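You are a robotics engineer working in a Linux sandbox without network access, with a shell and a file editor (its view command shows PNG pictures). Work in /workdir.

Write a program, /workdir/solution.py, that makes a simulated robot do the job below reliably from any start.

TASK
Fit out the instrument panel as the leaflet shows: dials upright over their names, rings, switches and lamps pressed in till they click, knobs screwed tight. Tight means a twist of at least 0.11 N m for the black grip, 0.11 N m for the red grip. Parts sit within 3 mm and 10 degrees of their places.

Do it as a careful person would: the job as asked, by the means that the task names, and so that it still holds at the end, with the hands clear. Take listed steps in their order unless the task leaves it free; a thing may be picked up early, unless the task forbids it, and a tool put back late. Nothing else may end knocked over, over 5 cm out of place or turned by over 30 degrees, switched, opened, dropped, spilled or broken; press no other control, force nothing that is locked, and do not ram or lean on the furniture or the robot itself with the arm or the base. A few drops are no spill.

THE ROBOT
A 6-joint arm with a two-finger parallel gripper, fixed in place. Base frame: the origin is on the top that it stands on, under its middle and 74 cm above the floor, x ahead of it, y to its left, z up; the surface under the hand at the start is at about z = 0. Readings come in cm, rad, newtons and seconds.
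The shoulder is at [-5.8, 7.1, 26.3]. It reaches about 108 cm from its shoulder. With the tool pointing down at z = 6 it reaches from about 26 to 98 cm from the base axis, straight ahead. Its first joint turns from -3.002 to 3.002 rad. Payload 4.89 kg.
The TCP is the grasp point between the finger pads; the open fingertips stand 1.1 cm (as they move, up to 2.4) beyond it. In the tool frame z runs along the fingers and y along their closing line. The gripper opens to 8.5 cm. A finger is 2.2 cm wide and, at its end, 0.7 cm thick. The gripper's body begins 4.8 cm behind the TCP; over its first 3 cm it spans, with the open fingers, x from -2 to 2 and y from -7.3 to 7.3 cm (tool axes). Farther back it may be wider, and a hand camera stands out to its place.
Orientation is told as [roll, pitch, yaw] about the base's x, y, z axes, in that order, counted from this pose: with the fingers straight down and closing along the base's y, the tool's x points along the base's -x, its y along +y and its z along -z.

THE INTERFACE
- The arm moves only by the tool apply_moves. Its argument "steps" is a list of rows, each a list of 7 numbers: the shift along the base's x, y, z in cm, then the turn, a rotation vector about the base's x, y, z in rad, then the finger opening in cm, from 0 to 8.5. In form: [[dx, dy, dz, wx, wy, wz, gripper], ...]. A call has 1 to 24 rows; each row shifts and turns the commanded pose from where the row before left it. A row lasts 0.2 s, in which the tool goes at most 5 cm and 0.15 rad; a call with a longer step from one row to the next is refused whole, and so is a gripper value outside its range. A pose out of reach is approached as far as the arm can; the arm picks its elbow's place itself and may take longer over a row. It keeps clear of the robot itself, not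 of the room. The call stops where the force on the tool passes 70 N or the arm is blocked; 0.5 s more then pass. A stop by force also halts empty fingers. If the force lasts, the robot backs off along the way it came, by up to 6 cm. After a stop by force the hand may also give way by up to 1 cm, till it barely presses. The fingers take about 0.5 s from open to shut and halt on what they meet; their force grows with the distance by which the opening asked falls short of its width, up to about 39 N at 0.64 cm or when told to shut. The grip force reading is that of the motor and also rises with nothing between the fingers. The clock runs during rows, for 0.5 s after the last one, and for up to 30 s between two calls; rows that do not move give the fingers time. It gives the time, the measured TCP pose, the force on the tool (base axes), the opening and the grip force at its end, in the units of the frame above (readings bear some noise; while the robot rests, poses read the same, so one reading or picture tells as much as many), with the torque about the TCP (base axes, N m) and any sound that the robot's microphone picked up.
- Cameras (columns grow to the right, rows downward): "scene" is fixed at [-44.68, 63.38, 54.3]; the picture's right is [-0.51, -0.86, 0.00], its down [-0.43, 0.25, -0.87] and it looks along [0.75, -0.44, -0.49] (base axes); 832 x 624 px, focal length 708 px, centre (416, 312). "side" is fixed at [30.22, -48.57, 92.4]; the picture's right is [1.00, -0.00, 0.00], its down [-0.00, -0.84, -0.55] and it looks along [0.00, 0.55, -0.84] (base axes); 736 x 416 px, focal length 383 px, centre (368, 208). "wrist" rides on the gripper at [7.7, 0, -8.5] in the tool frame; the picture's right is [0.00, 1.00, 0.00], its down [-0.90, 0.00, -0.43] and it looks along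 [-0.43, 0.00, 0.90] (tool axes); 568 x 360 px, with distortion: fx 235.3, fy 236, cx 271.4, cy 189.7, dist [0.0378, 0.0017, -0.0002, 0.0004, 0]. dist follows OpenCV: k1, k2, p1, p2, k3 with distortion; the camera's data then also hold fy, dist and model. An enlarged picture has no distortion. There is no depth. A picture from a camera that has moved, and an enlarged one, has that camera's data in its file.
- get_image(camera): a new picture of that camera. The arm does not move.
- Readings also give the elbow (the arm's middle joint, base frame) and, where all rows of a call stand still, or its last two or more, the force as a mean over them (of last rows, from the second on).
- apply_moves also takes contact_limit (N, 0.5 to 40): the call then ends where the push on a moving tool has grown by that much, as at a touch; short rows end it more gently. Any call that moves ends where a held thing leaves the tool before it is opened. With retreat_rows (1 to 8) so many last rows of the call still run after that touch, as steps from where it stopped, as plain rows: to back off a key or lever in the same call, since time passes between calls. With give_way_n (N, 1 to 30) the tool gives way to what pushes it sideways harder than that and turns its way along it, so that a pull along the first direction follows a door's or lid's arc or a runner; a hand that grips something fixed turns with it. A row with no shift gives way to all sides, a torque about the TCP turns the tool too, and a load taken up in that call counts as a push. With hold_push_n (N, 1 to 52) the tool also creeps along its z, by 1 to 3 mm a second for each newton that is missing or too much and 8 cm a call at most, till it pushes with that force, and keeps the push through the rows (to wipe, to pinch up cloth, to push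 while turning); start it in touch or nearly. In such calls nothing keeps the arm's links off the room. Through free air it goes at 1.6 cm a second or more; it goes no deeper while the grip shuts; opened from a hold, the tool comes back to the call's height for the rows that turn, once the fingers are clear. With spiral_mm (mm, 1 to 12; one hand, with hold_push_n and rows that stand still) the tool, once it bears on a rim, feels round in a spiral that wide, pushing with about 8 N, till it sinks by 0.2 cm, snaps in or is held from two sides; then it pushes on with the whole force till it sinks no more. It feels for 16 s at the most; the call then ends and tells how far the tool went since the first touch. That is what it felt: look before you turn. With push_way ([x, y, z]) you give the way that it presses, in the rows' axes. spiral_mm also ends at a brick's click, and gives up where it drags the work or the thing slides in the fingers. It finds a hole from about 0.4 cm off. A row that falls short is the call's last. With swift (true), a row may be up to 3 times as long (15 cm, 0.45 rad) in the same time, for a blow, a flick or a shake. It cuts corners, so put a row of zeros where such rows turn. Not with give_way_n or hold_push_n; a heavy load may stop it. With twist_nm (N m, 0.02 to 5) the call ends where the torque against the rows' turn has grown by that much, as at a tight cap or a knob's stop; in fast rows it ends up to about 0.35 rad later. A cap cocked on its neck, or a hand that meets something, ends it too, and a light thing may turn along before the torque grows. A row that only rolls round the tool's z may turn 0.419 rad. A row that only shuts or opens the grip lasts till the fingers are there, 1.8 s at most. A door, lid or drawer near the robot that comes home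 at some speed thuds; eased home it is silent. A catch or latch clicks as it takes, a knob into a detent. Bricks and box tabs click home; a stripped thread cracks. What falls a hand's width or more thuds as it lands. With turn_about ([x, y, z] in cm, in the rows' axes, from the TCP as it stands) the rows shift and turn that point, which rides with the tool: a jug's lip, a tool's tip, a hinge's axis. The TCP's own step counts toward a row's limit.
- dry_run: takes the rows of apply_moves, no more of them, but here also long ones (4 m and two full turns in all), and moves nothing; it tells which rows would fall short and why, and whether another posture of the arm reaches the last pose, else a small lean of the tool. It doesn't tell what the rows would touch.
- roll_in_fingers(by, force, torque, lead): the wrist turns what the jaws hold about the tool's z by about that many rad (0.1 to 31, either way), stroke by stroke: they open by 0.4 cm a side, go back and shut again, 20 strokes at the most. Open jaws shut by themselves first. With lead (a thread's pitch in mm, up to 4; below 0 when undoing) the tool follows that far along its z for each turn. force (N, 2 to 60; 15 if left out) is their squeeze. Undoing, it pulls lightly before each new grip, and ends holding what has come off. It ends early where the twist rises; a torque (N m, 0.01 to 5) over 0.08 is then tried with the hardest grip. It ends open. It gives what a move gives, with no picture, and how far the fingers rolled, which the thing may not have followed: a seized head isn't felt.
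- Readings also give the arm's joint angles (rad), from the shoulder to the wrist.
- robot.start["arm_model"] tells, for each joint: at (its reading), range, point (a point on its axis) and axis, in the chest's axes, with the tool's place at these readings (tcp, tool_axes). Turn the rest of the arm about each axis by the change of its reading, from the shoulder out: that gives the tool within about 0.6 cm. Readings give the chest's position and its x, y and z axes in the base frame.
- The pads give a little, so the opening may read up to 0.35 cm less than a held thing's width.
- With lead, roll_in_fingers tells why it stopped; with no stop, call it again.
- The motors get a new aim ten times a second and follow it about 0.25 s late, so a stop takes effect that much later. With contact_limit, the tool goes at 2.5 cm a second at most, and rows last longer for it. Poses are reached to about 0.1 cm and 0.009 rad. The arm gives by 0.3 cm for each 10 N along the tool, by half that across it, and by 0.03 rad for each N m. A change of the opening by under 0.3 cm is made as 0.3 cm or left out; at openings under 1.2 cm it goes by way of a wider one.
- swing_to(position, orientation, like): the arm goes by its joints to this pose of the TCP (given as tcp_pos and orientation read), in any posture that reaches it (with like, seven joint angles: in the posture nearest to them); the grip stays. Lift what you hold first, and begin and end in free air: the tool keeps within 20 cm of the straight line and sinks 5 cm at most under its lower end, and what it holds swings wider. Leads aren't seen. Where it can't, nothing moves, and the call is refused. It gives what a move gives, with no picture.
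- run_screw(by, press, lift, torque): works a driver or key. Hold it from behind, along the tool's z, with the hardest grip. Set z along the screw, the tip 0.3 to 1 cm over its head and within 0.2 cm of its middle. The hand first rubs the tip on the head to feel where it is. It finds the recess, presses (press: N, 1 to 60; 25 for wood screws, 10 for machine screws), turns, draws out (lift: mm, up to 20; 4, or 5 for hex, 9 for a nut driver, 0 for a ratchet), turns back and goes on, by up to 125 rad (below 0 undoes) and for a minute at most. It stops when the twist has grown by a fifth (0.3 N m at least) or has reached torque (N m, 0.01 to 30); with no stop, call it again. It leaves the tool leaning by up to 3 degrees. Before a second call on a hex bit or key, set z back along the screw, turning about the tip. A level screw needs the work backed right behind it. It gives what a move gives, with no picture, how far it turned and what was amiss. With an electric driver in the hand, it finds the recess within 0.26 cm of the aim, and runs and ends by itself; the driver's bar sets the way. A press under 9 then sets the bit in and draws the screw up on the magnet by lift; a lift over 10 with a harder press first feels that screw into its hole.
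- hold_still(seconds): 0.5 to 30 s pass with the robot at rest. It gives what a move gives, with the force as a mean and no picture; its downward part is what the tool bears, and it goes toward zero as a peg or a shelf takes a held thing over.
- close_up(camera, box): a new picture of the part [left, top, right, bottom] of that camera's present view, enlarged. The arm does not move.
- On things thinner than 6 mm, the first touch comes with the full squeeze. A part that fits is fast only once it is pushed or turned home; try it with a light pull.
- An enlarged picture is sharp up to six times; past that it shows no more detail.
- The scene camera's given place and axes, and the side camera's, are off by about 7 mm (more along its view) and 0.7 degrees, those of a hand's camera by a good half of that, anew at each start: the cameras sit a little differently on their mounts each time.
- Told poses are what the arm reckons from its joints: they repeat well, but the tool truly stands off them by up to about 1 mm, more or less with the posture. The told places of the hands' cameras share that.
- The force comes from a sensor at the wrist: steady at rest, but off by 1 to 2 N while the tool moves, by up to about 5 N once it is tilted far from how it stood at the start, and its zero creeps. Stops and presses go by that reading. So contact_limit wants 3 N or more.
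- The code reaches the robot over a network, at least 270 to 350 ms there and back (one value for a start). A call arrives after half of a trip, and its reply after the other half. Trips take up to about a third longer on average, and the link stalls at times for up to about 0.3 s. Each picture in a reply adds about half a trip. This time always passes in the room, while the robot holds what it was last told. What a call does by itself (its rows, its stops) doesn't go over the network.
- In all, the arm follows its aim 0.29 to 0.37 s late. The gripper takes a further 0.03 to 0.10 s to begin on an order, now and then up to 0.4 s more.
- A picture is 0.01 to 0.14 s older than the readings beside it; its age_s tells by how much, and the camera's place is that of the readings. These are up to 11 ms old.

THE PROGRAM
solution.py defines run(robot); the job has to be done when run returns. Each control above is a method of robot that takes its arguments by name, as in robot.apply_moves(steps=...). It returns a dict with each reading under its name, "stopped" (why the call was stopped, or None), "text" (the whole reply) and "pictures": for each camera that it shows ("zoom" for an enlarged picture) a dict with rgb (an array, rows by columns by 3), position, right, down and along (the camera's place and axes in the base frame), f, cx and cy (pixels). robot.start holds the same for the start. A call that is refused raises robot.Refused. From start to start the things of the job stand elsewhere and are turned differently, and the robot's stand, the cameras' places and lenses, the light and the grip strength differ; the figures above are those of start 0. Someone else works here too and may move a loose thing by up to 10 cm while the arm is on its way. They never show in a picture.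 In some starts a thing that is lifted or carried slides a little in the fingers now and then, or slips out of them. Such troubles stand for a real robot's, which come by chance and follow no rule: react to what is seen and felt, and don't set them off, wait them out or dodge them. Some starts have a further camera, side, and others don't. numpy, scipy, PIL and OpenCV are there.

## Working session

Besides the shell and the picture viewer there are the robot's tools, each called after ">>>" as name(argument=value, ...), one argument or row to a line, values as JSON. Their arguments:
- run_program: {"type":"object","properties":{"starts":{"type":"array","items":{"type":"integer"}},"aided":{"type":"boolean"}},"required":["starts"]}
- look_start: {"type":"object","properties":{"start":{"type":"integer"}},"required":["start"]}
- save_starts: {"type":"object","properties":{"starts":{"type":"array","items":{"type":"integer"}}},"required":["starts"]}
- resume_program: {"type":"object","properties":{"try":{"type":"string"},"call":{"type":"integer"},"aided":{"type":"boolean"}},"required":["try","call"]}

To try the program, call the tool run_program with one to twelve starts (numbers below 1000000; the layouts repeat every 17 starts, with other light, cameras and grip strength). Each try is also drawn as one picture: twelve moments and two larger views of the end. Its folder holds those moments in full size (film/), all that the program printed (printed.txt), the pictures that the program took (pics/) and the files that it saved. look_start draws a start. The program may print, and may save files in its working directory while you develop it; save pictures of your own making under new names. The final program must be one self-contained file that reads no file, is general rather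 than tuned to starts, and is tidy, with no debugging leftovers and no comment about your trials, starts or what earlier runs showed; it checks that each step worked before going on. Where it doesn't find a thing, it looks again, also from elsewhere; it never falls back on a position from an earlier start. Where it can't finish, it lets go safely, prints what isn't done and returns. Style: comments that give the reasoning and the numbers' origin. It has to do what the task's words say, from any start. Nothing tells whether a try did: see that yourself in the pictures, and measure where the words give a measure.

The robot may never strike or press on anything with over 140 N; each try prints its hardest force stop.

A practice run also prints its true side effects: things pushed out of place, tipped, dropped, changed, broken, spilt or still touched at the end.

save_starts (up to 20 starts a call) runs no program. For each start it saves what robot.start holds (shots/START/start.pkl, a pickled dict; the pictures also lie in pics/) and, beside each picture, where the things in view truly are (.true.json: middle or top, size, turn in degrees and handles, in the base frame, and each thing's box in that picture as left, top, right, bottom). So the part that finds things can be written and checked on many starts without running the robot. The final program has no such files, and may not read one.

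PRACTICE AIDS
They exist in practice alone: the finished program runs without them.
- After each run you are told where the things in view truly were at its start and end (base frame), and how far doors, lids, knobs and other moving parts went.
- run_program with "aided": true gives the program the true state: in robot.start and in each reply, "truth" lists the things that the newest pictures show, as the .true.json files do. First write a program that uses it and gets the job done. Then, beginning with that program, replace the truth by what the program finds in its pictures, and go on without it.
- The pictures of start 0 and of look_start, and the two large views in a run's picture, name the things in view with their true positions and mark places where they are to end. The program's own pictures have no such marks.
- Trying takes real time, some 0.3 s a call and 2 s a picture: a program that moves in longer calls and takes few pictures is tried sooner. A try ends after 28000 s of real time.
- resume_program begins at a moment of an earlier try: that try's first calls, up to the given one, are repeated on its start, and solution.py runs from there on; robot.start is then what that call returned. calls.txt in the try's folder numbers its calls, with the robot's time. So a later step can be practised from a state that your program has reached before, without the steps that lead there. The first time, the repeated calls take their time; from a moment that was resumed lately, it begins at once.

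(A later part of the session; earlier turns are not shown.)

```bash
cd /workdir && wc -l src/*.py && cat src/10_geom.py src/20_arm.py
```

```text
  153 src/10_geom.py
  254 src/20_arm.py
  196 src/25_room.py
  159 src/30_panel.py
  293 src/40_parts.py
  171 src/50_bench.py
  486 src/60_fitter.py
   30 src/70_job.py
 1742 total
import re
from collections import namedtuple
from contextlib import suppress
from itertools import islice

import cv2
import numpy as np
from scipy.ndimage import gaussian_filter1d
from scipy.optimize import least_squares
from scipy.spatial.transform import Rotation

# Lengths are in cm, angles in rad and forces in N throughout.


class Trouble(Exception):
    """A step did not work as it should."""


def wrap(angle):
    return (angle + np.pi) % (2 * np.pi) - np.pi


def unit(angle):
    """Level unit vector(s) in the plane."""
    return np.stack([np.cos(angle), np.sin(angle)], -1)


def turn2(angle):
    c, s = np.cos(angle), np.sin(angle)
    return np.array([[c, -s], [s, c]])


def turn3(angle):
    return Rotation.from_rotvec([0, 0, angle]).as_matrix()


def at_height(xy, z):
    xy = np.asarray(xy, float)[..., :2]
    return np.concatenate([xy, np.broadcast_to(z, xy.shape[:-1])[..., None]], -1)


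def sample(image, uv):
    """An image's values at pixel places of any shape; zero outside it."""
    flat = np.asarray(uv, np.float32).reshape(-1, 2)
    count, width = len(flat), 1024   # remap takes no side longer than 32767
    grid = np.zeros((-(-max(count, 1) // width) * width, 2), np.float32)
    grid[:count] = flat
    values = cv2.remap(image, grid.reshape(-1, width, 2), None, cv2.INTER_LINEAR)
    return values.reshape((-1,) + image.shape[2:])[:count].reshape(uv.shape[:-1] + image.shape[2:])


FINGERS_DOWN = np.diag([-1.0, 1.0, -1.0])


def tool_axes(orientation):
    return Rotation.from_euler("xyz", orientation).as_matrix() @ FINGERS_DOWN


class Pose:
    """A tool pose.  The hand camera looks along `heading`, the jaws close across it, and
    `lean` swings the fingers about their closing line towards the camera's side."""

    def __init__(self, position, heading, lean=0.0):
        self.p, self.heading, self.lean = np.array(position, float), float(heading), float(lean)
        self.R = tool_axes([0.0, self.lean, self.heading])

    def shifted(self, shift):
        return Pose(self.p + shift, self.heading, self.lean)

    def at(self, z):
        return Pose(at_height(self.p, z), self.heading, self.lean)


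class View:
    """One picture with its camera.  `error` is the mounting error in the camera's own axes:
    three shifts, then a rotation vector."""

    def __init__(self, picture, error=None):
        self.picture = picture
        self.rgb = picture["rgb"]
        u, _, vt = np.linalg.svd(np.array([picture["right"], picture["down"], picture["along"]], float).T)
        self.told_c, self.told_R = np.array(picture["position"], float), u @ vt
        self.c, self.R = self.told_c, self.told_R
        if error is not None:
            self.c = self.c + self.R @ error[:3]
            self.R = self.R @ Rotation.from_rotvec(error[3:]).as_matrix()
        self.f = np.array([picture["f"], picture.get("fy", picture["f"])])
        # The told centre counts from the picture's corner, arrays from the first pixel's middle.
        self.centre = np.array([picture["cx"], picture["cy"]]) - 0.5
        self.dist = np.array(picture.get("dist", np.zeros(5)), float)
        self.size = np.array(self.rgb.shape[1::-1])
        self._smooth = None

    @property
    def smooth(self):
        if self._smooth is None:
            self._smooth = cv2.GaussianBlur(self.rgb.astype(np.float32), (0, 0), 0.7)
        return self._smooth

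    def project(self, points):
        q = (np.asarray(points, float) - self.c) @ self.R
        depth = np.maximum(q[..., 2], 1e-3)
        x, y = np.clip(q[..., 0] / depth, -9, 9), np.clip(q[..., 1] / depth, -9, 9)
        k1, k2, p1, p2, k3 = self.dist
        r2 = x * x + y * y
        k = 1 + r2 * (k1 + r2 * (k2 + r2 * k3))
        bent = np.stack([x * k + 2 * p1 * x * y + p2 * (r2 + 2 * x * x),
                         y * k + 2 * p2 * x * y + p1 * (r2 + 2 * y * y)], -1)
        return bent * self.f + self.centre

    def inside(self, uv, margin=2):
        return ((uv >= margin) & (uv <= self.size - 1 - margin)).all(-1)

    def rays(self, uv):
        flat = ((np.asarray(uv, float) - self.centre) / self.f).reshape(-1, 1, 2)
        if self.dist.any():
            flat = cv2.undistortPoints(flat, np.eye(3), self.dist)
        return at_height(flat.reshape(-1, 2), 1.0) @ self.R.T

    def on_level(self, uv, z):
        """Where the pixels' rays meet the level plane at height z."""
        rays = self.rays(uv)
        return (self.c + rays * ((z - self.c[2]) / rays[:, 2])[:, None])[:, :2]

    def sample(self, uv):
        return sample(self.smooth, uv)


def level_grid(centre, half, step, angle=0.0):
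    """Points of a level grid about `centre`, as rows by columns by 2, y growing with the rows."""
    nx, ny = np.round(np.broadcast_to(half, 2) / step).astype(int)
    grid = np.stack(np.meshgrid(np.arange(-nx, nx + 1), np.arange(-ny, ny + 1)), -1) * step
    return grid @ turn2(angle).T + np.asarray(centre)[:2]


def pixel_size(view, point):
    """How many cm a pixel spans at a point."""
    return float((point - view.c) @ view.R[:, 2] / view.f[0])


def plan_view(view, centre, half, step, z, blur):
    """The level plane at height z as seen from straight above, blurred to about `blur` cm."""
    image = view.sample(view.project(at_height(level_grid(centre, half, step), z)))
    more = blur ** 2 - (1.1 * pixel_size(view, at_height(centre, z))) ** 2
    return cv2.GaussianBlur(image, (0, 0), np.sqrt(more) / step) if more > 0 else image


def edge_field(image, step, faint):
    """Edge directions as vectors of double the angle (so that light-to-dark equals dark-to-light),
    whose length nears 1 where the colours change by much more than the share `faint` per cm."""
    dy, dx = np.gradient(np.log(image + 12), step, axis=(0, 1))
    strength = (dx * dx + dy * dy).mean(-1) + faint ** 2
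    return np.dstack([(dx * dx - dy * dy).mean(-1) / strength, (2 * dx * dy).mean(-1) / strength]).astype(np.float32)


# ---------------------------------------------------------------------------------------------
# The arm
# ---------------------------------------------------------------------------------------------

OPEN = 8.5
ROW_SHIFT, ROW_TURN, ROWS = 4.6, 0.14, 24   # a little under the interface's limits for a row
USUAL, FLIPPED = 1, -1                      # the wrist's two postures: the sign of its middle joint
MAST = (-8.0, -17.0)                        # the mast on the robot's own stand


def tip_reach(gap):
    """How far the fingertips stand beyond the TCP, as felt by touching the bench."""
    return float(np.interp(gap, [0, 1.8, 3.0, 5.0, 6.5, 8.5], [2.35, 2.35, 2.28, 2.0, 1.7, 1.08]))


class Kinematics:
    """Closed-form joint angles, with the lengths taken from the robot's own arm model."""

    def __init__(self, start):
        model = start["arm_model"]
        chest = np.array(start["chest position"])
        point, axis = np.array(model["point"]) + chest, np.array(model["axis"])
        side = axis[1]

        def length(a, b):
            d = point[b] - point[a]
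            return np.linalg.norm(d - side * (d @ side))

        self.shoulder = point[0]
        self.upper, self.fore = length(1, 3), length(3, 4)
        self.offset = (point[5] - point[0]) @ side
        self.wrist, self.hand = abs(axis[5:7] @ (np.array(model["tcp"]) + chest - point[5]))
        self.low, self.high = np.array(model["range"]).T
        self.tall = []      # solids high enough for the forearm and the wrist to meet

    def radius(self, p):
        return float(np.linalg.norm(p[:2] - self.shoulder[:2]))

    def bearing(self, p):
        return float(np.arctan2(p[1] - self.shoulder[1], p[0] - self.shoulder[0]))

    def joints(self, pose, posture):
        """The seven joint readings for a pose, or None if the links cannot span it."""
        along = pose.R[:, 2]
        centre = pose.p - self.hand * along
        if self.radius(centre) <= self.offset:
            return None
        q1 = self.bearing(centre) - np.arcsin(self.offset / self.radius(centre))
        out, side = at_height(unit(q1), 0.0), at_height(unit(q1 + np.pi / 2), 0.0)
        link = posture * np.cross(along, side)
        link /= np.linalg.norm(link) + 1e-9
        end = centre - self.wrist * link - self.shoulder
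        x, z = end @ out, end[2]
        cos3 = (x * x + z * z - self.upper ** 2 - self.fore ** 2) / (2 * self.upper * self.fore)
        if abs(cos3) > 1:
            return None
        q3 = np.arccos(cos3)
        q2 = np.arctan2(x, z) - np.arctan2(self.fore * np.sin(q3), self.upper + self.fore * cos3)
        middle = (self.low[4] + self.high[4]) / 2
        q4 = middle + wrap(q2 + q3 - np.arctan2(-link[2], link @ out) - middle)
        q5 = np.arctan2(along @ np.cross(side, link), along @ side)
        q6 = np.arctan2(-pose.R[:, 0] @ np.cross(along, link), -pose.R[:, 0] @ link)
        return np.array([q1, q2, 0.0, q3, q4, q5, q6])

    def place(self, q):
        """TCP and tool axes for joint readings."""
        out, side = at_height(unit(q[0]), 0.0), at_height(unit(q[0] + np.pi / 2), 0.0)
        up = np.array([0.0, 0.0, 1.0])
        pitch = q[1] + q[3] - q[4]
        link = out * np.cos(pitch) - up * np.sin(pitch)
        along = side * np.cos(q[5]) + np.cross(side, link) * np.sin(q[5])
        x = -link * np.cos(q[6]) - np.cross(along, link) * np.sin(q[6])
        p = (self.shoulder + self.upper * (out * np.sin(q[1]) + up * np.cos(q[1]))
             + self.fore * (out * np.sin(q[1] + q[3]) + up * np.cos(q[1] + q[3]))
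             + self.offset * side + self.wrist * link + self.hand * along)
        return p, np.stack([x, np.cross(along, x), along], 1)

    def allows(self, pose, posture, spare=0.0):
        """Joint readings if the pose is within the joints' ranges, with the arm off itself and the room.

        By dry runs, the forearm meets the shoulder once the elbow is bent beyond 2.79 rad, and
        the wrist does once its centre is within 19 to 20 cm of the first axis.  An elbow of at
        least 0.25 rad leaves some stretch for small corrections."""
        q = self.joints(pose, posture)
        if q is None or not 0.25 + spare <= q[3] <= 2.77 - spare / 4:
            return None
        if self.radius(pose.p - self.hand * pose.R[:, 2]) < 20.0 + 4 * spare:
            return None
        margin = np.array([0.05, 0.05, 0.0, 0.0, 0.04, 0.05, 0.13]) + spare * np.array([1, 1, 0, 0, 0.3, 1, 1])
        if ((q < self.low + margin) | (q > self.high - margin)).any():
            return None
        out, side, up = turn3(q[0]).T
        elbow = self.shoulder + self.upper * (out * np.sin(q[1]) + up * np.cos(q[1]))
        # Leaning back, the upper arm (radius 6.5) may meet the mast (radius 3.5) on the stand.
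        upper = np.linspace(self.shoulder, elbow, 5)[:, None] + np.array([0.0, 7.0, 14.0])[:, None] * side
        if np.linalg.norm(upper[..., :2] - MAST, axis=-1).min() < 10.5:
            return None
        # The forearm's end and the wrist (radius 5.5) are level with the top of the leaflet when the hand is low.
        fore = out * np.sin(q[1] + q[3]) + up * np.cos(q[1] + q[3])
        wrist = elbow + self.fore * fore + np.r_[np.array([-3.0, 2.0, 8.0, self.offset])[:, None] * side, [-7 * fore, -14 * fore]]
        return q if all(solid.distance(wrist).min() > 6.5 + 8 * spare for solid in self.tall) else None


class Arm:
    """Moves the tool to absolute poses and keeps the latest readings."""

    def __init__(self, robot):
        self.robot, self.reading = robot, robot.start
        self.kin = Kinematics(robot.start)
        self.gap = min(OPEN, robot.start["finger_gap"])
        self.aim_p, self.aim_R = self.p, self.R
        self.heard = ""
        camera = View(robot.start["pictures"]["wrist"])
        self.camera_at = self.R.T @ (camera.c - self.p)
        self.camera_axes = self.R.T @ camera.R
        self.camera_error = np.zeros(6)

    @property
    def p(self):
        return np.array(self.reading["tcp_pos"], float)

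    @property
    def R(self):
        return tool_axes(self.reading["orientation"])

    @property
    def force(self):
        return np.array(self.reading.get("mean force", self.reading["contact_force"]), float)

    @property
    def width(self):
        return self.reading["finger_gap"]

    @property
    def posture(self):
        return USUAL if self.reading["joint angles"][5] > 0 else FLIPPED

    @property
    def pose(self):
        """The commanded pose."""
        heading = np.arctan2(-self.aim_R[0, 1], self.aim_R[1, 1])
        lean = np.arctan2(self.aim_R[2, 0], -self.aim_R[2, 2])
        return Pose(self.aim_p, heading, lean)

    def ask(self, name, **arguments):
        try:
            return getattr(self.robot, name)(**arguments)
        except self.robot.Refused as refusal:
            raise Trouble(f"{name} was refused ({refusal})") from None

    def call(self, name, **arguments):
        reply = self.ask(name, **arguments)
        self.reading = reply
        self.heard += reply["text"]
        return reply

    def resync(self):
        self.aim_p, self.aim_R = self.p, self.R

    def rows(self, rows, **options):
        """Runs rows of any number; True if they all ran as asked.

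        Rows count from the commanded pose, which the replies don't tell, so it is tracked here.
        Under load it lies beyond the measured one by the arm's give: 0.3 cm for 10 N along the
        tool.  A reading in free air that is off by more than the arm's accuracy resets it."""
        for first in range(0, len(rows), ROWS):
            part = np.array(rows[first:first + ROWS], float)
            before = self.aim_p
            reply = self.call("apply_moves", steps=part.tolist(), **options)
            self.gap = part[-1, 6]
            self.aim_p = self.aim_p + part[:, :3].sum(0)
            for row in part:
                self.aim_R = Rotation.from_rotvec(row[3:6]).as_matrix() @ self.aim_R
            if "on the row's line" in reply["text"] and not part[:, 3:6].any() and part[:, :3].any():
                way = (self.aim_p - before) / np.linalg.norm(self.aim_p - before)
                self.aim_p = before + way * ((self.p - before) @ way)
            elif reply["stopped"] or "out of reach" in reply["text"]:
                self.resync()
            elif "hold_push_n" in options:
                self.aim_p = self.p - [0, 0, 0.03 * self.force[2]]
            elif np.linalg.norm(self.force) < 3 and not part[-1, :6].any():
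                if np.linalg.norm(self.p - self.aim_p) > 0.16:
                    self.aim_p = self.p
                if Rotation.from_matrix(self.R @ self.aim_R.T).magnitude() > 0.016:
                    self.aim_R = self.R
            if reply["stopped"] or "out of reach" in reply["text"]:
                return False
        return True

    def in_reach(self, route, then=(), gap=None):
        """Asks the robot whether it can follow a route, thinned out to fit one call, and then more poses."""
        picks = np.unique(np.linspace(len(route) - 1, 0, min(len(route), ROWS - len(then))).round().astype(int))
        rows, p, R = [], self.aim_p, self.aim_R
        for pose in [route[i] for i in picks] + list(then):
            rows.append([*(pose.p - p), *Rotation.from_matrix(pose.R @ R.T).as_rotvec(), self.gap if gap is None else gap])
            p, R = pose.p, pose.R
        return "fall short" not in self.ask("dry_run", steps=np.array(rows).tolist())["text"]

    def rows_through(self, poses, gap=None, step=ROW_SHIFT):
        """Rows from the commanded pose through the given poses, each leg a straight line."""
        gap = self.gap if gap is None else gap
        rows, p, R = [], self.aim_p, self.aim_R
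        for pose in poses:
            shift, turn = pose.p - p, Rotation.from_matrix(pose.R @ R.T).as_rotvec()
            count = int(max(1, np.ceil(np.linalg.norm(shift) / step), np.ceil(np.linalg.norm(turn) / ROW_TURN)))
            rows += [[*(shift / count), *(turn / count), gap]] * count
            p, R = pose.p, pose.R
        return rows

    def still(self, count=1, gap=None):
        return [[0, 0, 0, 0, 0, 0, self.gap if gap is None else gap]] * count

    def go(self, *poses, gap=None, step=ROW_SHIFT, rest=1, **options):
        return self.rows(self.rows_through(poses, gap, step) + self.still(rest, gap), **options)

    def jaws(self, gap):
        self.rows(self.still(3, gap))

    def settle(self, pose, within=0.035):
        """Goes to a pose close by, and takes out what the joints' friction leaves over."""
        self.go(pose)
        for _ in range(2):
            miss = pose.p - self.p
            if not within < np.linalg.norm(miss[:2]) < 0.5:
                break
            self.rows([[miss[0], miss[1], 0, 0, 0, 0, self.gap]] + self.still())

    def view_from(self, pose):
        """The hand camera as it would stand at a pose, without a picture."""
        right, down, along = (pose.R @ self.camera_axes).T
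        picture = dict(self.robot.start["pictures"]["wrist"], position=pose.p + pose.R @ self.camera_at,
                       right=right, down=down, along=along)
        return self.hand_view(picture)

    def hand_view(self, picture):
        view = View(picture, self.camera_error)
        view.tool_R = view.told_R @ self.camera_axes.T
        view.tool_p = view.told_c - view.tool_R @ self.camera_at
        view.gap = self.width
        return view

    def look(self, around=None):
        """A picture from the hand camera; enlarged to hold the given points, if any."""
        if around is None:
            return self.hand_view(self.ask("get_image", camera="wrist")["pictures"]["wrist"])
        whole = self.view_from(self.pose)
        uv = np.clip(whole.project(around).reshape(-1, 2), 0, whole.size)
        # The picture keeps its shape, and gains no detail past six times.
        half = whole.size * np.clip((np.ptp(uv, axis=0) / whole.size).max(), 1 / 6, 0.9) / 2
        middle = np.clip((uv.min(0) + uv.max(0)) / 2, half, whole.size - half)
        box = [int(round(v)) for v in (*(middle - half), *(middle + half))]
        return self.hand_view(self.ask("close_up", camera="wrist", box=box)["pictures"]["zoom"])
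```

```bash
cd /workdir && cat src/25_room.py src/30_panel.py
```

```text
# ---------------------------------------------------------------------------------------------
# Keeping clear of things
# ---------------------------------------------------------------------------------------------

class Solid:
    """A convex body, as the planes that bound it."""

    def __init__(self, normals, offsets):
        size = np.linalg.norm(normals, axis=1)
        self.normals, self.offsets = np.array(normals) / size[:, None], np.array(offsets) / size

    def distance(self, points):
        """Never more than the true distance; below zero inside."""
        return (points @ self.normals.T - self.offsets).max(-1)

    def hides(self, eye, points):
        """Whether the body cuts the lines from the eye to the points."""
        start, slope = self.normals @ eye - self.offsets, (points - eye) @ self.normals.T
        crossing = -start / np.where(abs(slope) < 1e-9, 1e-9, slope)
        enter = np.where(slope < 0, crossing, 0.0).max(-1)
        return enter < np.where(slope >= 0, crossing, 0.995).min(-1)


def prism(outline, bottom, top):
    """An upright body over a convex outline that runs anticlockwise."""
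    outline = np.asarray(outline, float)
    sides = np.roll(outline, -1, 0) - outline
    normals = np.c_[sides[:, 1], -sides[:, 0]]
    return Solid(np.r_[at_height(normals, 0.0), [[0, 0, 1], [0, 0, -1]]], np.r_[(normals * outline).sum(1), top, -bottom])


def post(centre, radius, bottom, top):
    return prism(np.asarray(centre)[:2] + radius / np.cos(np.pi / 12) * unit(np.arange(12) * np.pi / 6), bottom, top)


def block(centre, angle, half, bottom, top):
    corners = np.array([[1, -1], [1, 1], [-1, 1], [-1, -1]]) * half
    return prism(np.asarray(centre)[:2] + corners @ turn2(angle).T, bottom, top)


# The robot's own stand, measured from pictures: a plate that overhangs the bench, its round
# foot, and the arm's base on it.
STAND = [block((2.25, -4.75), 0.0, (13.9, 16.9), 6.8, 10.1), post((0, 0), 12.0, -1, 7), post((6, 0), 7.6, 10, 33)]


def hand_points(gap):
    """Points on the hand's skin in the tool frame, from its data and from side pictures."""
    reach, half = tip_reach(gap), gap / 2
    sections = [(half, reach), (half + 0.7, reach)]
    sections += [(y, reach - back) for y in (half, half + 1.35) for back in (0.65, 1.7, 2.8, 3.9)]
    points = [(x, y, z) for x in (-1.1, 0, 1.1) for y, z in sections]
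    points += [(x, y, z) for x in (-1.4, 1.4) for y, z in ((half + 3.2, reach - 5), (half / 2 + 5, -6.5), (6.8, -9.5))]
    points += [(x, y, z) for x in (-2, 2) for y in (0, 3) for z in (-4.8, -7.5)]
    points += [(*(r * unit(a)), z) for r, z in ((3.8, -10.3), (3.8, -14), (4, -18), (6, -24)) for a in np.arange(5) * np.pi / 4]
    points += [(-5.3, 2, -8.5), (-5.3, 2, -12.3), (-3, 2, -8.5)]                            # the box at its back
    points += [(6.5, 1.4, -9.5), (8.8, 1.4, -8.4), (9.7, 1.4, -10.6), (7.5, 1.4, -11.7), (5, 1, -11.3)]  # the camera
    return np.r_[points, np.array(points) * [1, -1, 1]]


def clearance(points, solids):
    return min((solid.distance(points).min() for solid in solids), default=np.inf)


def between(start, goal, count=None):
    """Poses along the straight line, ending at the goal, by default a row apart; headings are taken
    as they stand."""
    shift, turn, tilt = goal.p - start.p, goal.heading - start.heading, goal.lean - start.lean
    count = count or int(np.ceil(max(np.linalg.norm(shift) / 4.2, np.hypot(turn, tilt) / 0.135) - 1e-6))
    return [Pose(start.p + shift * t, start.heading + turn * t, start.lean + tilt * t) for t in np.arange(1, count + 1) / count]


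class Mover:
    """Takes the hand, with what it holds, from place to place through free air."""

    def __init__(self, arm):
        self.arm, self.kin = arm, arm.kin
        self.solids = list(STAND)
        self.load = np.zeros((0, 3))    # points on the held thing, in the tool frame
        self.floor = 30.0               # how high to stay over whatever is not among the solids
        self.swing_bearing = 0.0

    def skin(self, poses, gap=None):
        points = np.r_[hand_points(self.arm.gap if gap is None else gap), self.load]
        return np.array([points @ pose.R.T + pose.p for pose in poses])

    def round_base(self, start, goal, inner, outer):
        """A way that first gets the hand upright between two distances from the first axis, where it
        is free to turn, and follows an arc there."""
        axis = self.kin.shoulder[:2]
        ends = [Pose([np.clip(self.kin.radius(pose.p), inner, outer), self.kin.bearing(pose.p), pose.p[2]], pose.heading)
                for pose in (start, goal)]
        length = np.linalg.norm((ends[1].p - ends[0].p) * [1, max(ends[0].p[0], ends[1].p[0]), 1])
        count = int(max(length / 4.2, abs(goal.heading - start.heading) / 0.135)) + 1
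        arc = [Pose(at_height(axis + pose.p[0] * unit(pose.p[1]), pose.p[2]), pose.heading) for pose in ends[:1] + between(*ends, count)]
        return between(start, arc[0]) + arc[1:] + between(arc[-1], goal)

    def routes(self, start, goal, posture):
        """Yields lists of poses from start to goal, lowest first: up, across, down."""
        first, last = self.kin.joints(start, posture), self.kin.allows(goal, posture)
        if first is None or last is None:
            return
        # The hand turns the way round that keeps its last joint within range.
        turn = (last[0] - first[0]) - (last[6] - first[6])
        goal = Pose(goal.p, start.heading + turn + wrap(goal.heading - start.heading - turn), goal.lean)
        low = self.floor - min(self.skin([Pose((0, 0, 0), 0.0, lean)])[..., 2].min() for lean in (start.lean, goal.lean))
        room = min(1.2, clearance(self.skin([start, goal]), self.solids) - 0.1)
        for rise in ((0, 0), (0, 2), (2, 0), (2, 2), (0, 4.5), (4.5, 0), (4.5, 4.5), (0, 8), (8, 0), (8, 8), (13, 13), (18, 18)):
            up, over = start.at(max(start.p[2], low + rise[0])), goal.at(max(goal.p[2], low + rise[1]))
            for inner in (None, 25.0, 31.0, 37.0):
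                across = between(up, over) if inner is None else self.round_base(up, over, inner, 85.0 if posture == USUAL else 52.0)
                route = between(start, up) + across + between(over, goal) or [goal]
                if self.passes(start, route, posture, room):
                    yield route

    def passes(self, start, route, posture, room):
        before = self.kin.joints(start, posture)
        for pose in route:
            joints = self.kin.allows(pose, posture, -0.04)
            if joints is None or abs(joints - before).max() > 1.0:
                return False
            before = joints
        fine = [pose for a, b in zip([start] + route, route) for pose in between(a, b, 2)]
        return clearance(self.skin(fine), self.solids) > room

    def can_reach(self, start, goal, posture):
        return next(self.routes(start, goal, posture), None) is not None

    def route_to(self, goal, gap=None):
        """The first route from here that the robot's dry run passes too, or None."""
        routes = islice(self.routes(self.arm.pose, goal, self.arm.posture), 4)
        return next((route for route in routes if self.arm.in_reach(route, gap=gap)), None)

    def follow(self, route, gap=None):
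        if route is not None and not self.arm.go(*route, gap=gap):
            raise Trouble("the way was cut short")
        return route is not None

    def reach(self, goal, posture=None, gap=None, then=()):
        """Moves to a pose through free air, if need be by way of a home pose.  False if there is no
        way, or if the poses `then` are out of reach from there; raises Trouble if the move was stopped."""
        posture = posture or self.arm.posture
        homes = (home for home in self.homes() if self.can_reach(home, goal, posture))
        if posture != self.arm.posture and (next(homes, None) is None or not self.swing()):
            return False
        route = self.route_to(goal, gap)
        if route is None and not self.can_reach(self.arm.pose, goal, posture):
            if any(self.follow(self.route_to(home)) for home in self.homes() if self.can_reach(home, goal, posture)):
                route = self.route_to(goal, gap)
        if route is None or (then and not self.arm.in_reach(route, then, gap)):
            return False
        return self.follow(route, gap)

    def homes(self):
        """Poses in front of the arm that both postures reach."""
        for turn in (0.0, -0.35, 0.35, -0.7, 0.7):
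            bearing = self.swing_bearing + turn
            yield Pose(at_height(self.kin.shoulder[:2] + 33 * unit(bearing), 19.0), bearing - 0.4 + np.pi / 2)

    def hop(self, joints):
        """Swings to these joint angles; False if that is refused.  The loss of a held thing is no
        reason to stay half way round."""
        p, R = self.kin.place(joints)
        orientation = Rotation.from_matrix(R @ FINGERS_DOWN).as_euler("xyz")
        try:
            reply = self.arm.call("swing_to", position=p.tolist(), orientation=orientation.tolist(), like=joints.tolist())
        except Trouble:
            return False
        self.arm.aim_p, self.arm.aim_R = p, R
        if reply["stopped"] and "held thing" not in reply["text"]:
            self.arm.resync()
            raise Trouble("the wrist's swing was stopped")
        return True

    def swing(self):
        """Changes the wrist's posture.  Hops along the straight line between the two sets of joint
        angles keep the swing on a known way, on which the hand rises.  Half way the tool lies
        level, and swing_to takes a held thing past there only in a short hop."""
        posture = self.arm.posture
        points = np.r_[hand_points(self.arm.gap), self.load]
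        for home in self.homes():
            first, last = self.kin.allows(home, posture), self.kin.allows(home, -posture)
            if first is None or last is None:
                continue
            way = [self.kin.place(joints) for joints in np.linspace(first, last, 13)]
            if clearance(np.array([points @ R.T + p for p, R in way]), self.solids) < 4 or not self.follow(self.route_to(home)):
                continue
            shares = (0.0, 0.33, 0.47, 0.53, 0.67, 1.0) if len(self.load) else (0.0, 0.33, 0.67, 1.0)
            hops = [first + (last - first) * share for share in shares]
            refused = next((count for count in range(1, len(hops)) if not self.hop(hops[count])), None)
            if refused is None:
                return True
            if not all(self.hop(joints) for joints in hops[:refused - 1][::-1]):
                raise Trouble("the wrist cannot swing back")
        return False


# ---------------------------------------------------------------------------------------------
# The panel
# ---------------------------------------------------------------------------------------------

# The panel's drawing, measured from pictures: x to the reader's right, y up, from the keyhole.
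PANEL_TOP, STUD_TOP = 3.9, 6.85
DIAL_SEATS = {"fuel": (-13.7, 0.2), "speed": (-7.8, 6.0), "horizon": (0.0, 7.2),
              "altitude": (7.8, 6.0), "engine": (13.7, 0.2)}
DIAL_HOLE = 2.11
LAMP_SEATS = {"red": (-4.5, 0.0), "green": (4.5, 0.0)}
STUDS = {"black": (-10.5, -5.5), "red": (10.5, -5.5)}
SLOTS = [(-4.5, -5.02), (0.0, -5.02), (4.5, -5.02)]
SLOT_HALF = (0.64, 0.94)
PANEL_OUTLINE = np.r_[[[18.0, -7.9]], unit(np.linspace(0, np.pi, 19)) * [18.0, 11.6], [[-18.0, -7.9]]]


def panel_edges():
    """Points on the empty panel's sharp edges with their normals, in the panel's frame."""
    circles = [(seat, DIAL_HOLE) for seat in DIAL_SEATS.values()]
    circles += [(seat, r) for seat in LAMP_SEATS.values() for r in (1.36, 1.04)]
    circles += [(seat, 1.21) for seat in STUDS.values()]
    around = unit(np.arange(32) * np.pi / 16)
    points = [np.array(centre) + r * around for centre, r in circles]
    normals = [around] * len(circles)
    for centre in SLOTS:
        for normal in unit(np.arange(4) * np.pi / 2):
            along = np.linspace(-0.7, 0.7, 5)[:, None] * [-normal[1], normal[0]]
            points.append(centre + (normal + along) * SLOT_HALF)
            normals.append(np.tile(normal, (5, 1)))
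    return np.concatenate(points), np.concatenate(normals)


def strongest_edges(view, points, normals, reach):
    """The pixel of the strongest colour change within `reach` along each 3D normal."""
    steps = np.linspace(-reach, reach, 41)
    uv = view.project(points[:, None] + steps[:, None] * normals[:, None])
    change = np.linalg.norm(gaussian_filter1d(view.sample(uv), 1.5, axis=1, order=1, mode="nearest"), axis=2)
    peak = change.argmax(1)
    good = view.inside(uv).all(1) & (peak > 2) & (peak < 38) & (change.max(1) > 0.8)
    row, peak = np.arange(len(peak)), np.clip(peak, 1, 39)
    before, top, after = change[row, peak - 1], change[row, peak], change[row, peak + 1]
    offset = 0.5 * (before - after) / (before - 2 * top + after - 1e-9)
    return uv[row, peak] + offset[:, None] * (uv[row, peak + 1] - uv[row, peak - 1]) / 2, good


class Panel:
    def __init__(self, origin, angle):
        self.origin, self.angle = np.array(origin, float), float(angle)

    def to_base(self, xy):
        return np.asarray(xy, float) @ turn2(self.angle).T + self.origin

    def from_base(self, xy):
        return (np.asarray(xy, float)[..., :2] - self.origin) @ turn2(self.angle)


def align_edges(view, panel, points, normals):
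    """Where the panel's edge points lie in one picture.  Tries all the shifts, turns and sizes that
    a rough pose and an uncalibrated camera leave open, so as not to settle on a neighbouring edge."""
    field = edge_field(plan_view(view, panel.origin, 24.0, 0.08, PANEL_TOP, 0.12), 0.08, 0.5)
    shifts = level_grid((0, 0), 2.1, 0.15).reshape(-1, 1, 2)
    trials = []
    for angle in panel.angle + np.linspace(-0.06, 0.06, 7):
        ways = unit(2 * (np.arctan2(normals[::2, 1], normals[::2, 0]) + angle))
        for size in np.linspace(0.94, 1.06, 7):
            placed = size * points @ turn2(angle).T
            scores = (sample(field, (placed[::2] + shifts + 24.0) / 0.08) * ways).sum((1, 2))
            trials.append((scores.max(), panel.origin + placed + shifts[scores.argmax()]))
    return max(trials, key=lambda trial: trial[0])[1]


def fit_panel(pictures, panel):
    """Fits the panel's pose and the camera's mounting error to edges in pictures.  Returns both,
    and the share of the edge points in view that lie within 0.6 mm."""
    points, normals = panel_edges()
    x = np.r_[panel.origin, panel.angle, np.zeros(6)]
    # The priors are the stated sizes of the mounting error: 4 mm and 0.4 degrees.
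    prior = 0.03 / np.array([0.4] * 3 + [0.007] * 3)

    def misses(y, found):
        trial = Panel(y[:2], y[2])
        return np.concatenate([((trial.from_base(View(picture, y[3:]).on_level(uv, PANEL_TOP)) - points[good])
                                * normals[good]).sum(1) for picture, uv, good in found] + [y[3:] * prior])

    for attempt, reach in enumerate((0.25, 0.25, 0.2, 0.15)):
        trial, found, in_view = Panel(x[:2], x[2]), [], 0
        for picture in pictures:
            view = View(picture, x[3:])
            placed = align_edges(view, trial, points, normals) if attempt == 0 else trial.to_base(points)
            placed = at_height(placed, PANEL_TOP)
            uv, good = strongest_edges(view, placed, at_height(normals @ turn2(x[2]).T, 0.0), reach)
            in_view += view.inside(view.project(placed), 8).sum()
            if good.any():
                found.append((picture, uv[good], good))
        if not found:
            return panel, np.zeros(6), 0.0
        x = least_squares(misses, x, args=(found,), loss="soft_l1" if attempt == 0 else "cauchy",
                          f_scale=reach / 4, x_scale="jac").x
    return Panel(x[:2], x[2]), x[3:], (abs(misses(x, found)) < 0.06).sum() / max(in_view, 60)


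def hidden_by_hand(view, points):
    """Whether the fingers or the gripper's body stand between the hand camera and the points."""
    if not hasattr(view, "tool_R"):
        return np.zeros(points.shape[:-1], bool)
    if not hasattr(view, "hand_mask"):
        mask = np.zeros(view.rgb.shape[:2], np.uint8)
        reach, half = tip_reach(view.gap), view.gap / 2
        pad = [(x, y, z) for x in (-1.15, 1.15) for y in (half - 0.03, half + 1.45) for z in (reach + 0.05, reach - 4)]
        link = [(x, y, z) for x in (-2, 2) for y, z in ((half, reach - 3.7), (half + 3.3, reach - 4), (7, -7), (0, -7))]
        body = [(x, y, z) for x in (-2.1, 2.1) for y in (0, 4) for z in (-4.6, -7)]
        for corners in (pad, link, body):
            for side in (1, -1):
                uv = view.project(np.array(corners) * [1, side, 1] @ view.tool_R.T + view.tool_p)
                cv2.fillConvexPoly(mask, cv2.convexHull(np.clip(uv, -9e3, 9e3).round().astype(np.int32)), 255)
        view.hand_mask = mask
    return sample(view.hand_mask, view.project(points)) > 0


def in_sight(view, points):
    ahead = (points - view.c) @ view.R[:, 2] > 1
    return ahead & view.inside(view.project(points)) & ~hidden_by_hand(view, points)


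def bench_colour(colours):
    """The bench is the commonest bright, nearly grey surface; its colour shows the light's cast."""
    colours = colours.reshape(-1, 3)
    brightest = colours.max(1)
    grey = colours[(np.ptp(colours, axis=1) < 0.3 * brightest) & (brightest > 0.6 * np.percentile(brightest, 90))]
    return np.median(grey if len(grey) > 20 else colours, axis=0) + 1


def spot_panel(view, centre, half, step):
    """The best match of the panel's green shape within a square: (score up to 1, Panel)."""
    grid = level_grid(centre, half, step)
    points = at_height(grid, PANEL_TOP)
    seen = in_sight(view, points)
    if seen.sum() < 100:
        return 0.0, None
    colours = view.sample(view.project(points))
    logs = np.log((colours + 4) / bench_colour(colours[seen]))
    # Against the bench the paint is less than 0.7 as bright and some 15 % greener.
    green = np.clip((logs[..., 1] - (logs[..., 0] + logs[..., 2]) / 2 - 0.04) / 0.06, 0, 1) * (logs[..., 1] < -0.3)
    evidence = ((2 * green - 1) * seen).astype(np.float32)
    best = (0.0, None)
    for angle in np.arange(0, 2 * np.pi, np.radians(4)):
        local = level_grid((0, 0), 23.0, step) @ turn2(angle)
        outside = prism(PANEL_OUTLINE, -1, 1).distance(at_height(local, 0.0))
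        paint = outside < 0
        for seat in DIAL_SEATS.values():
            paint &= np.linalg.norm(local - seat, axis=-1) > DIAL_HOLE
        bare = ~paint & (outside < 2.5)
        kernel = (paint / paint.sum() - bare / bare.sum()) / 2
        score = cv2.filter2D(evidence, -1, kernel.astype(np.float32), borderType=cv2.BORDER_CONSTANT)
        if score.max() > best[0]:
            best = (float(score.max()), Panel(grid[np.unravel_index(score.argmax(), score.shape)], angle))
    return best
```

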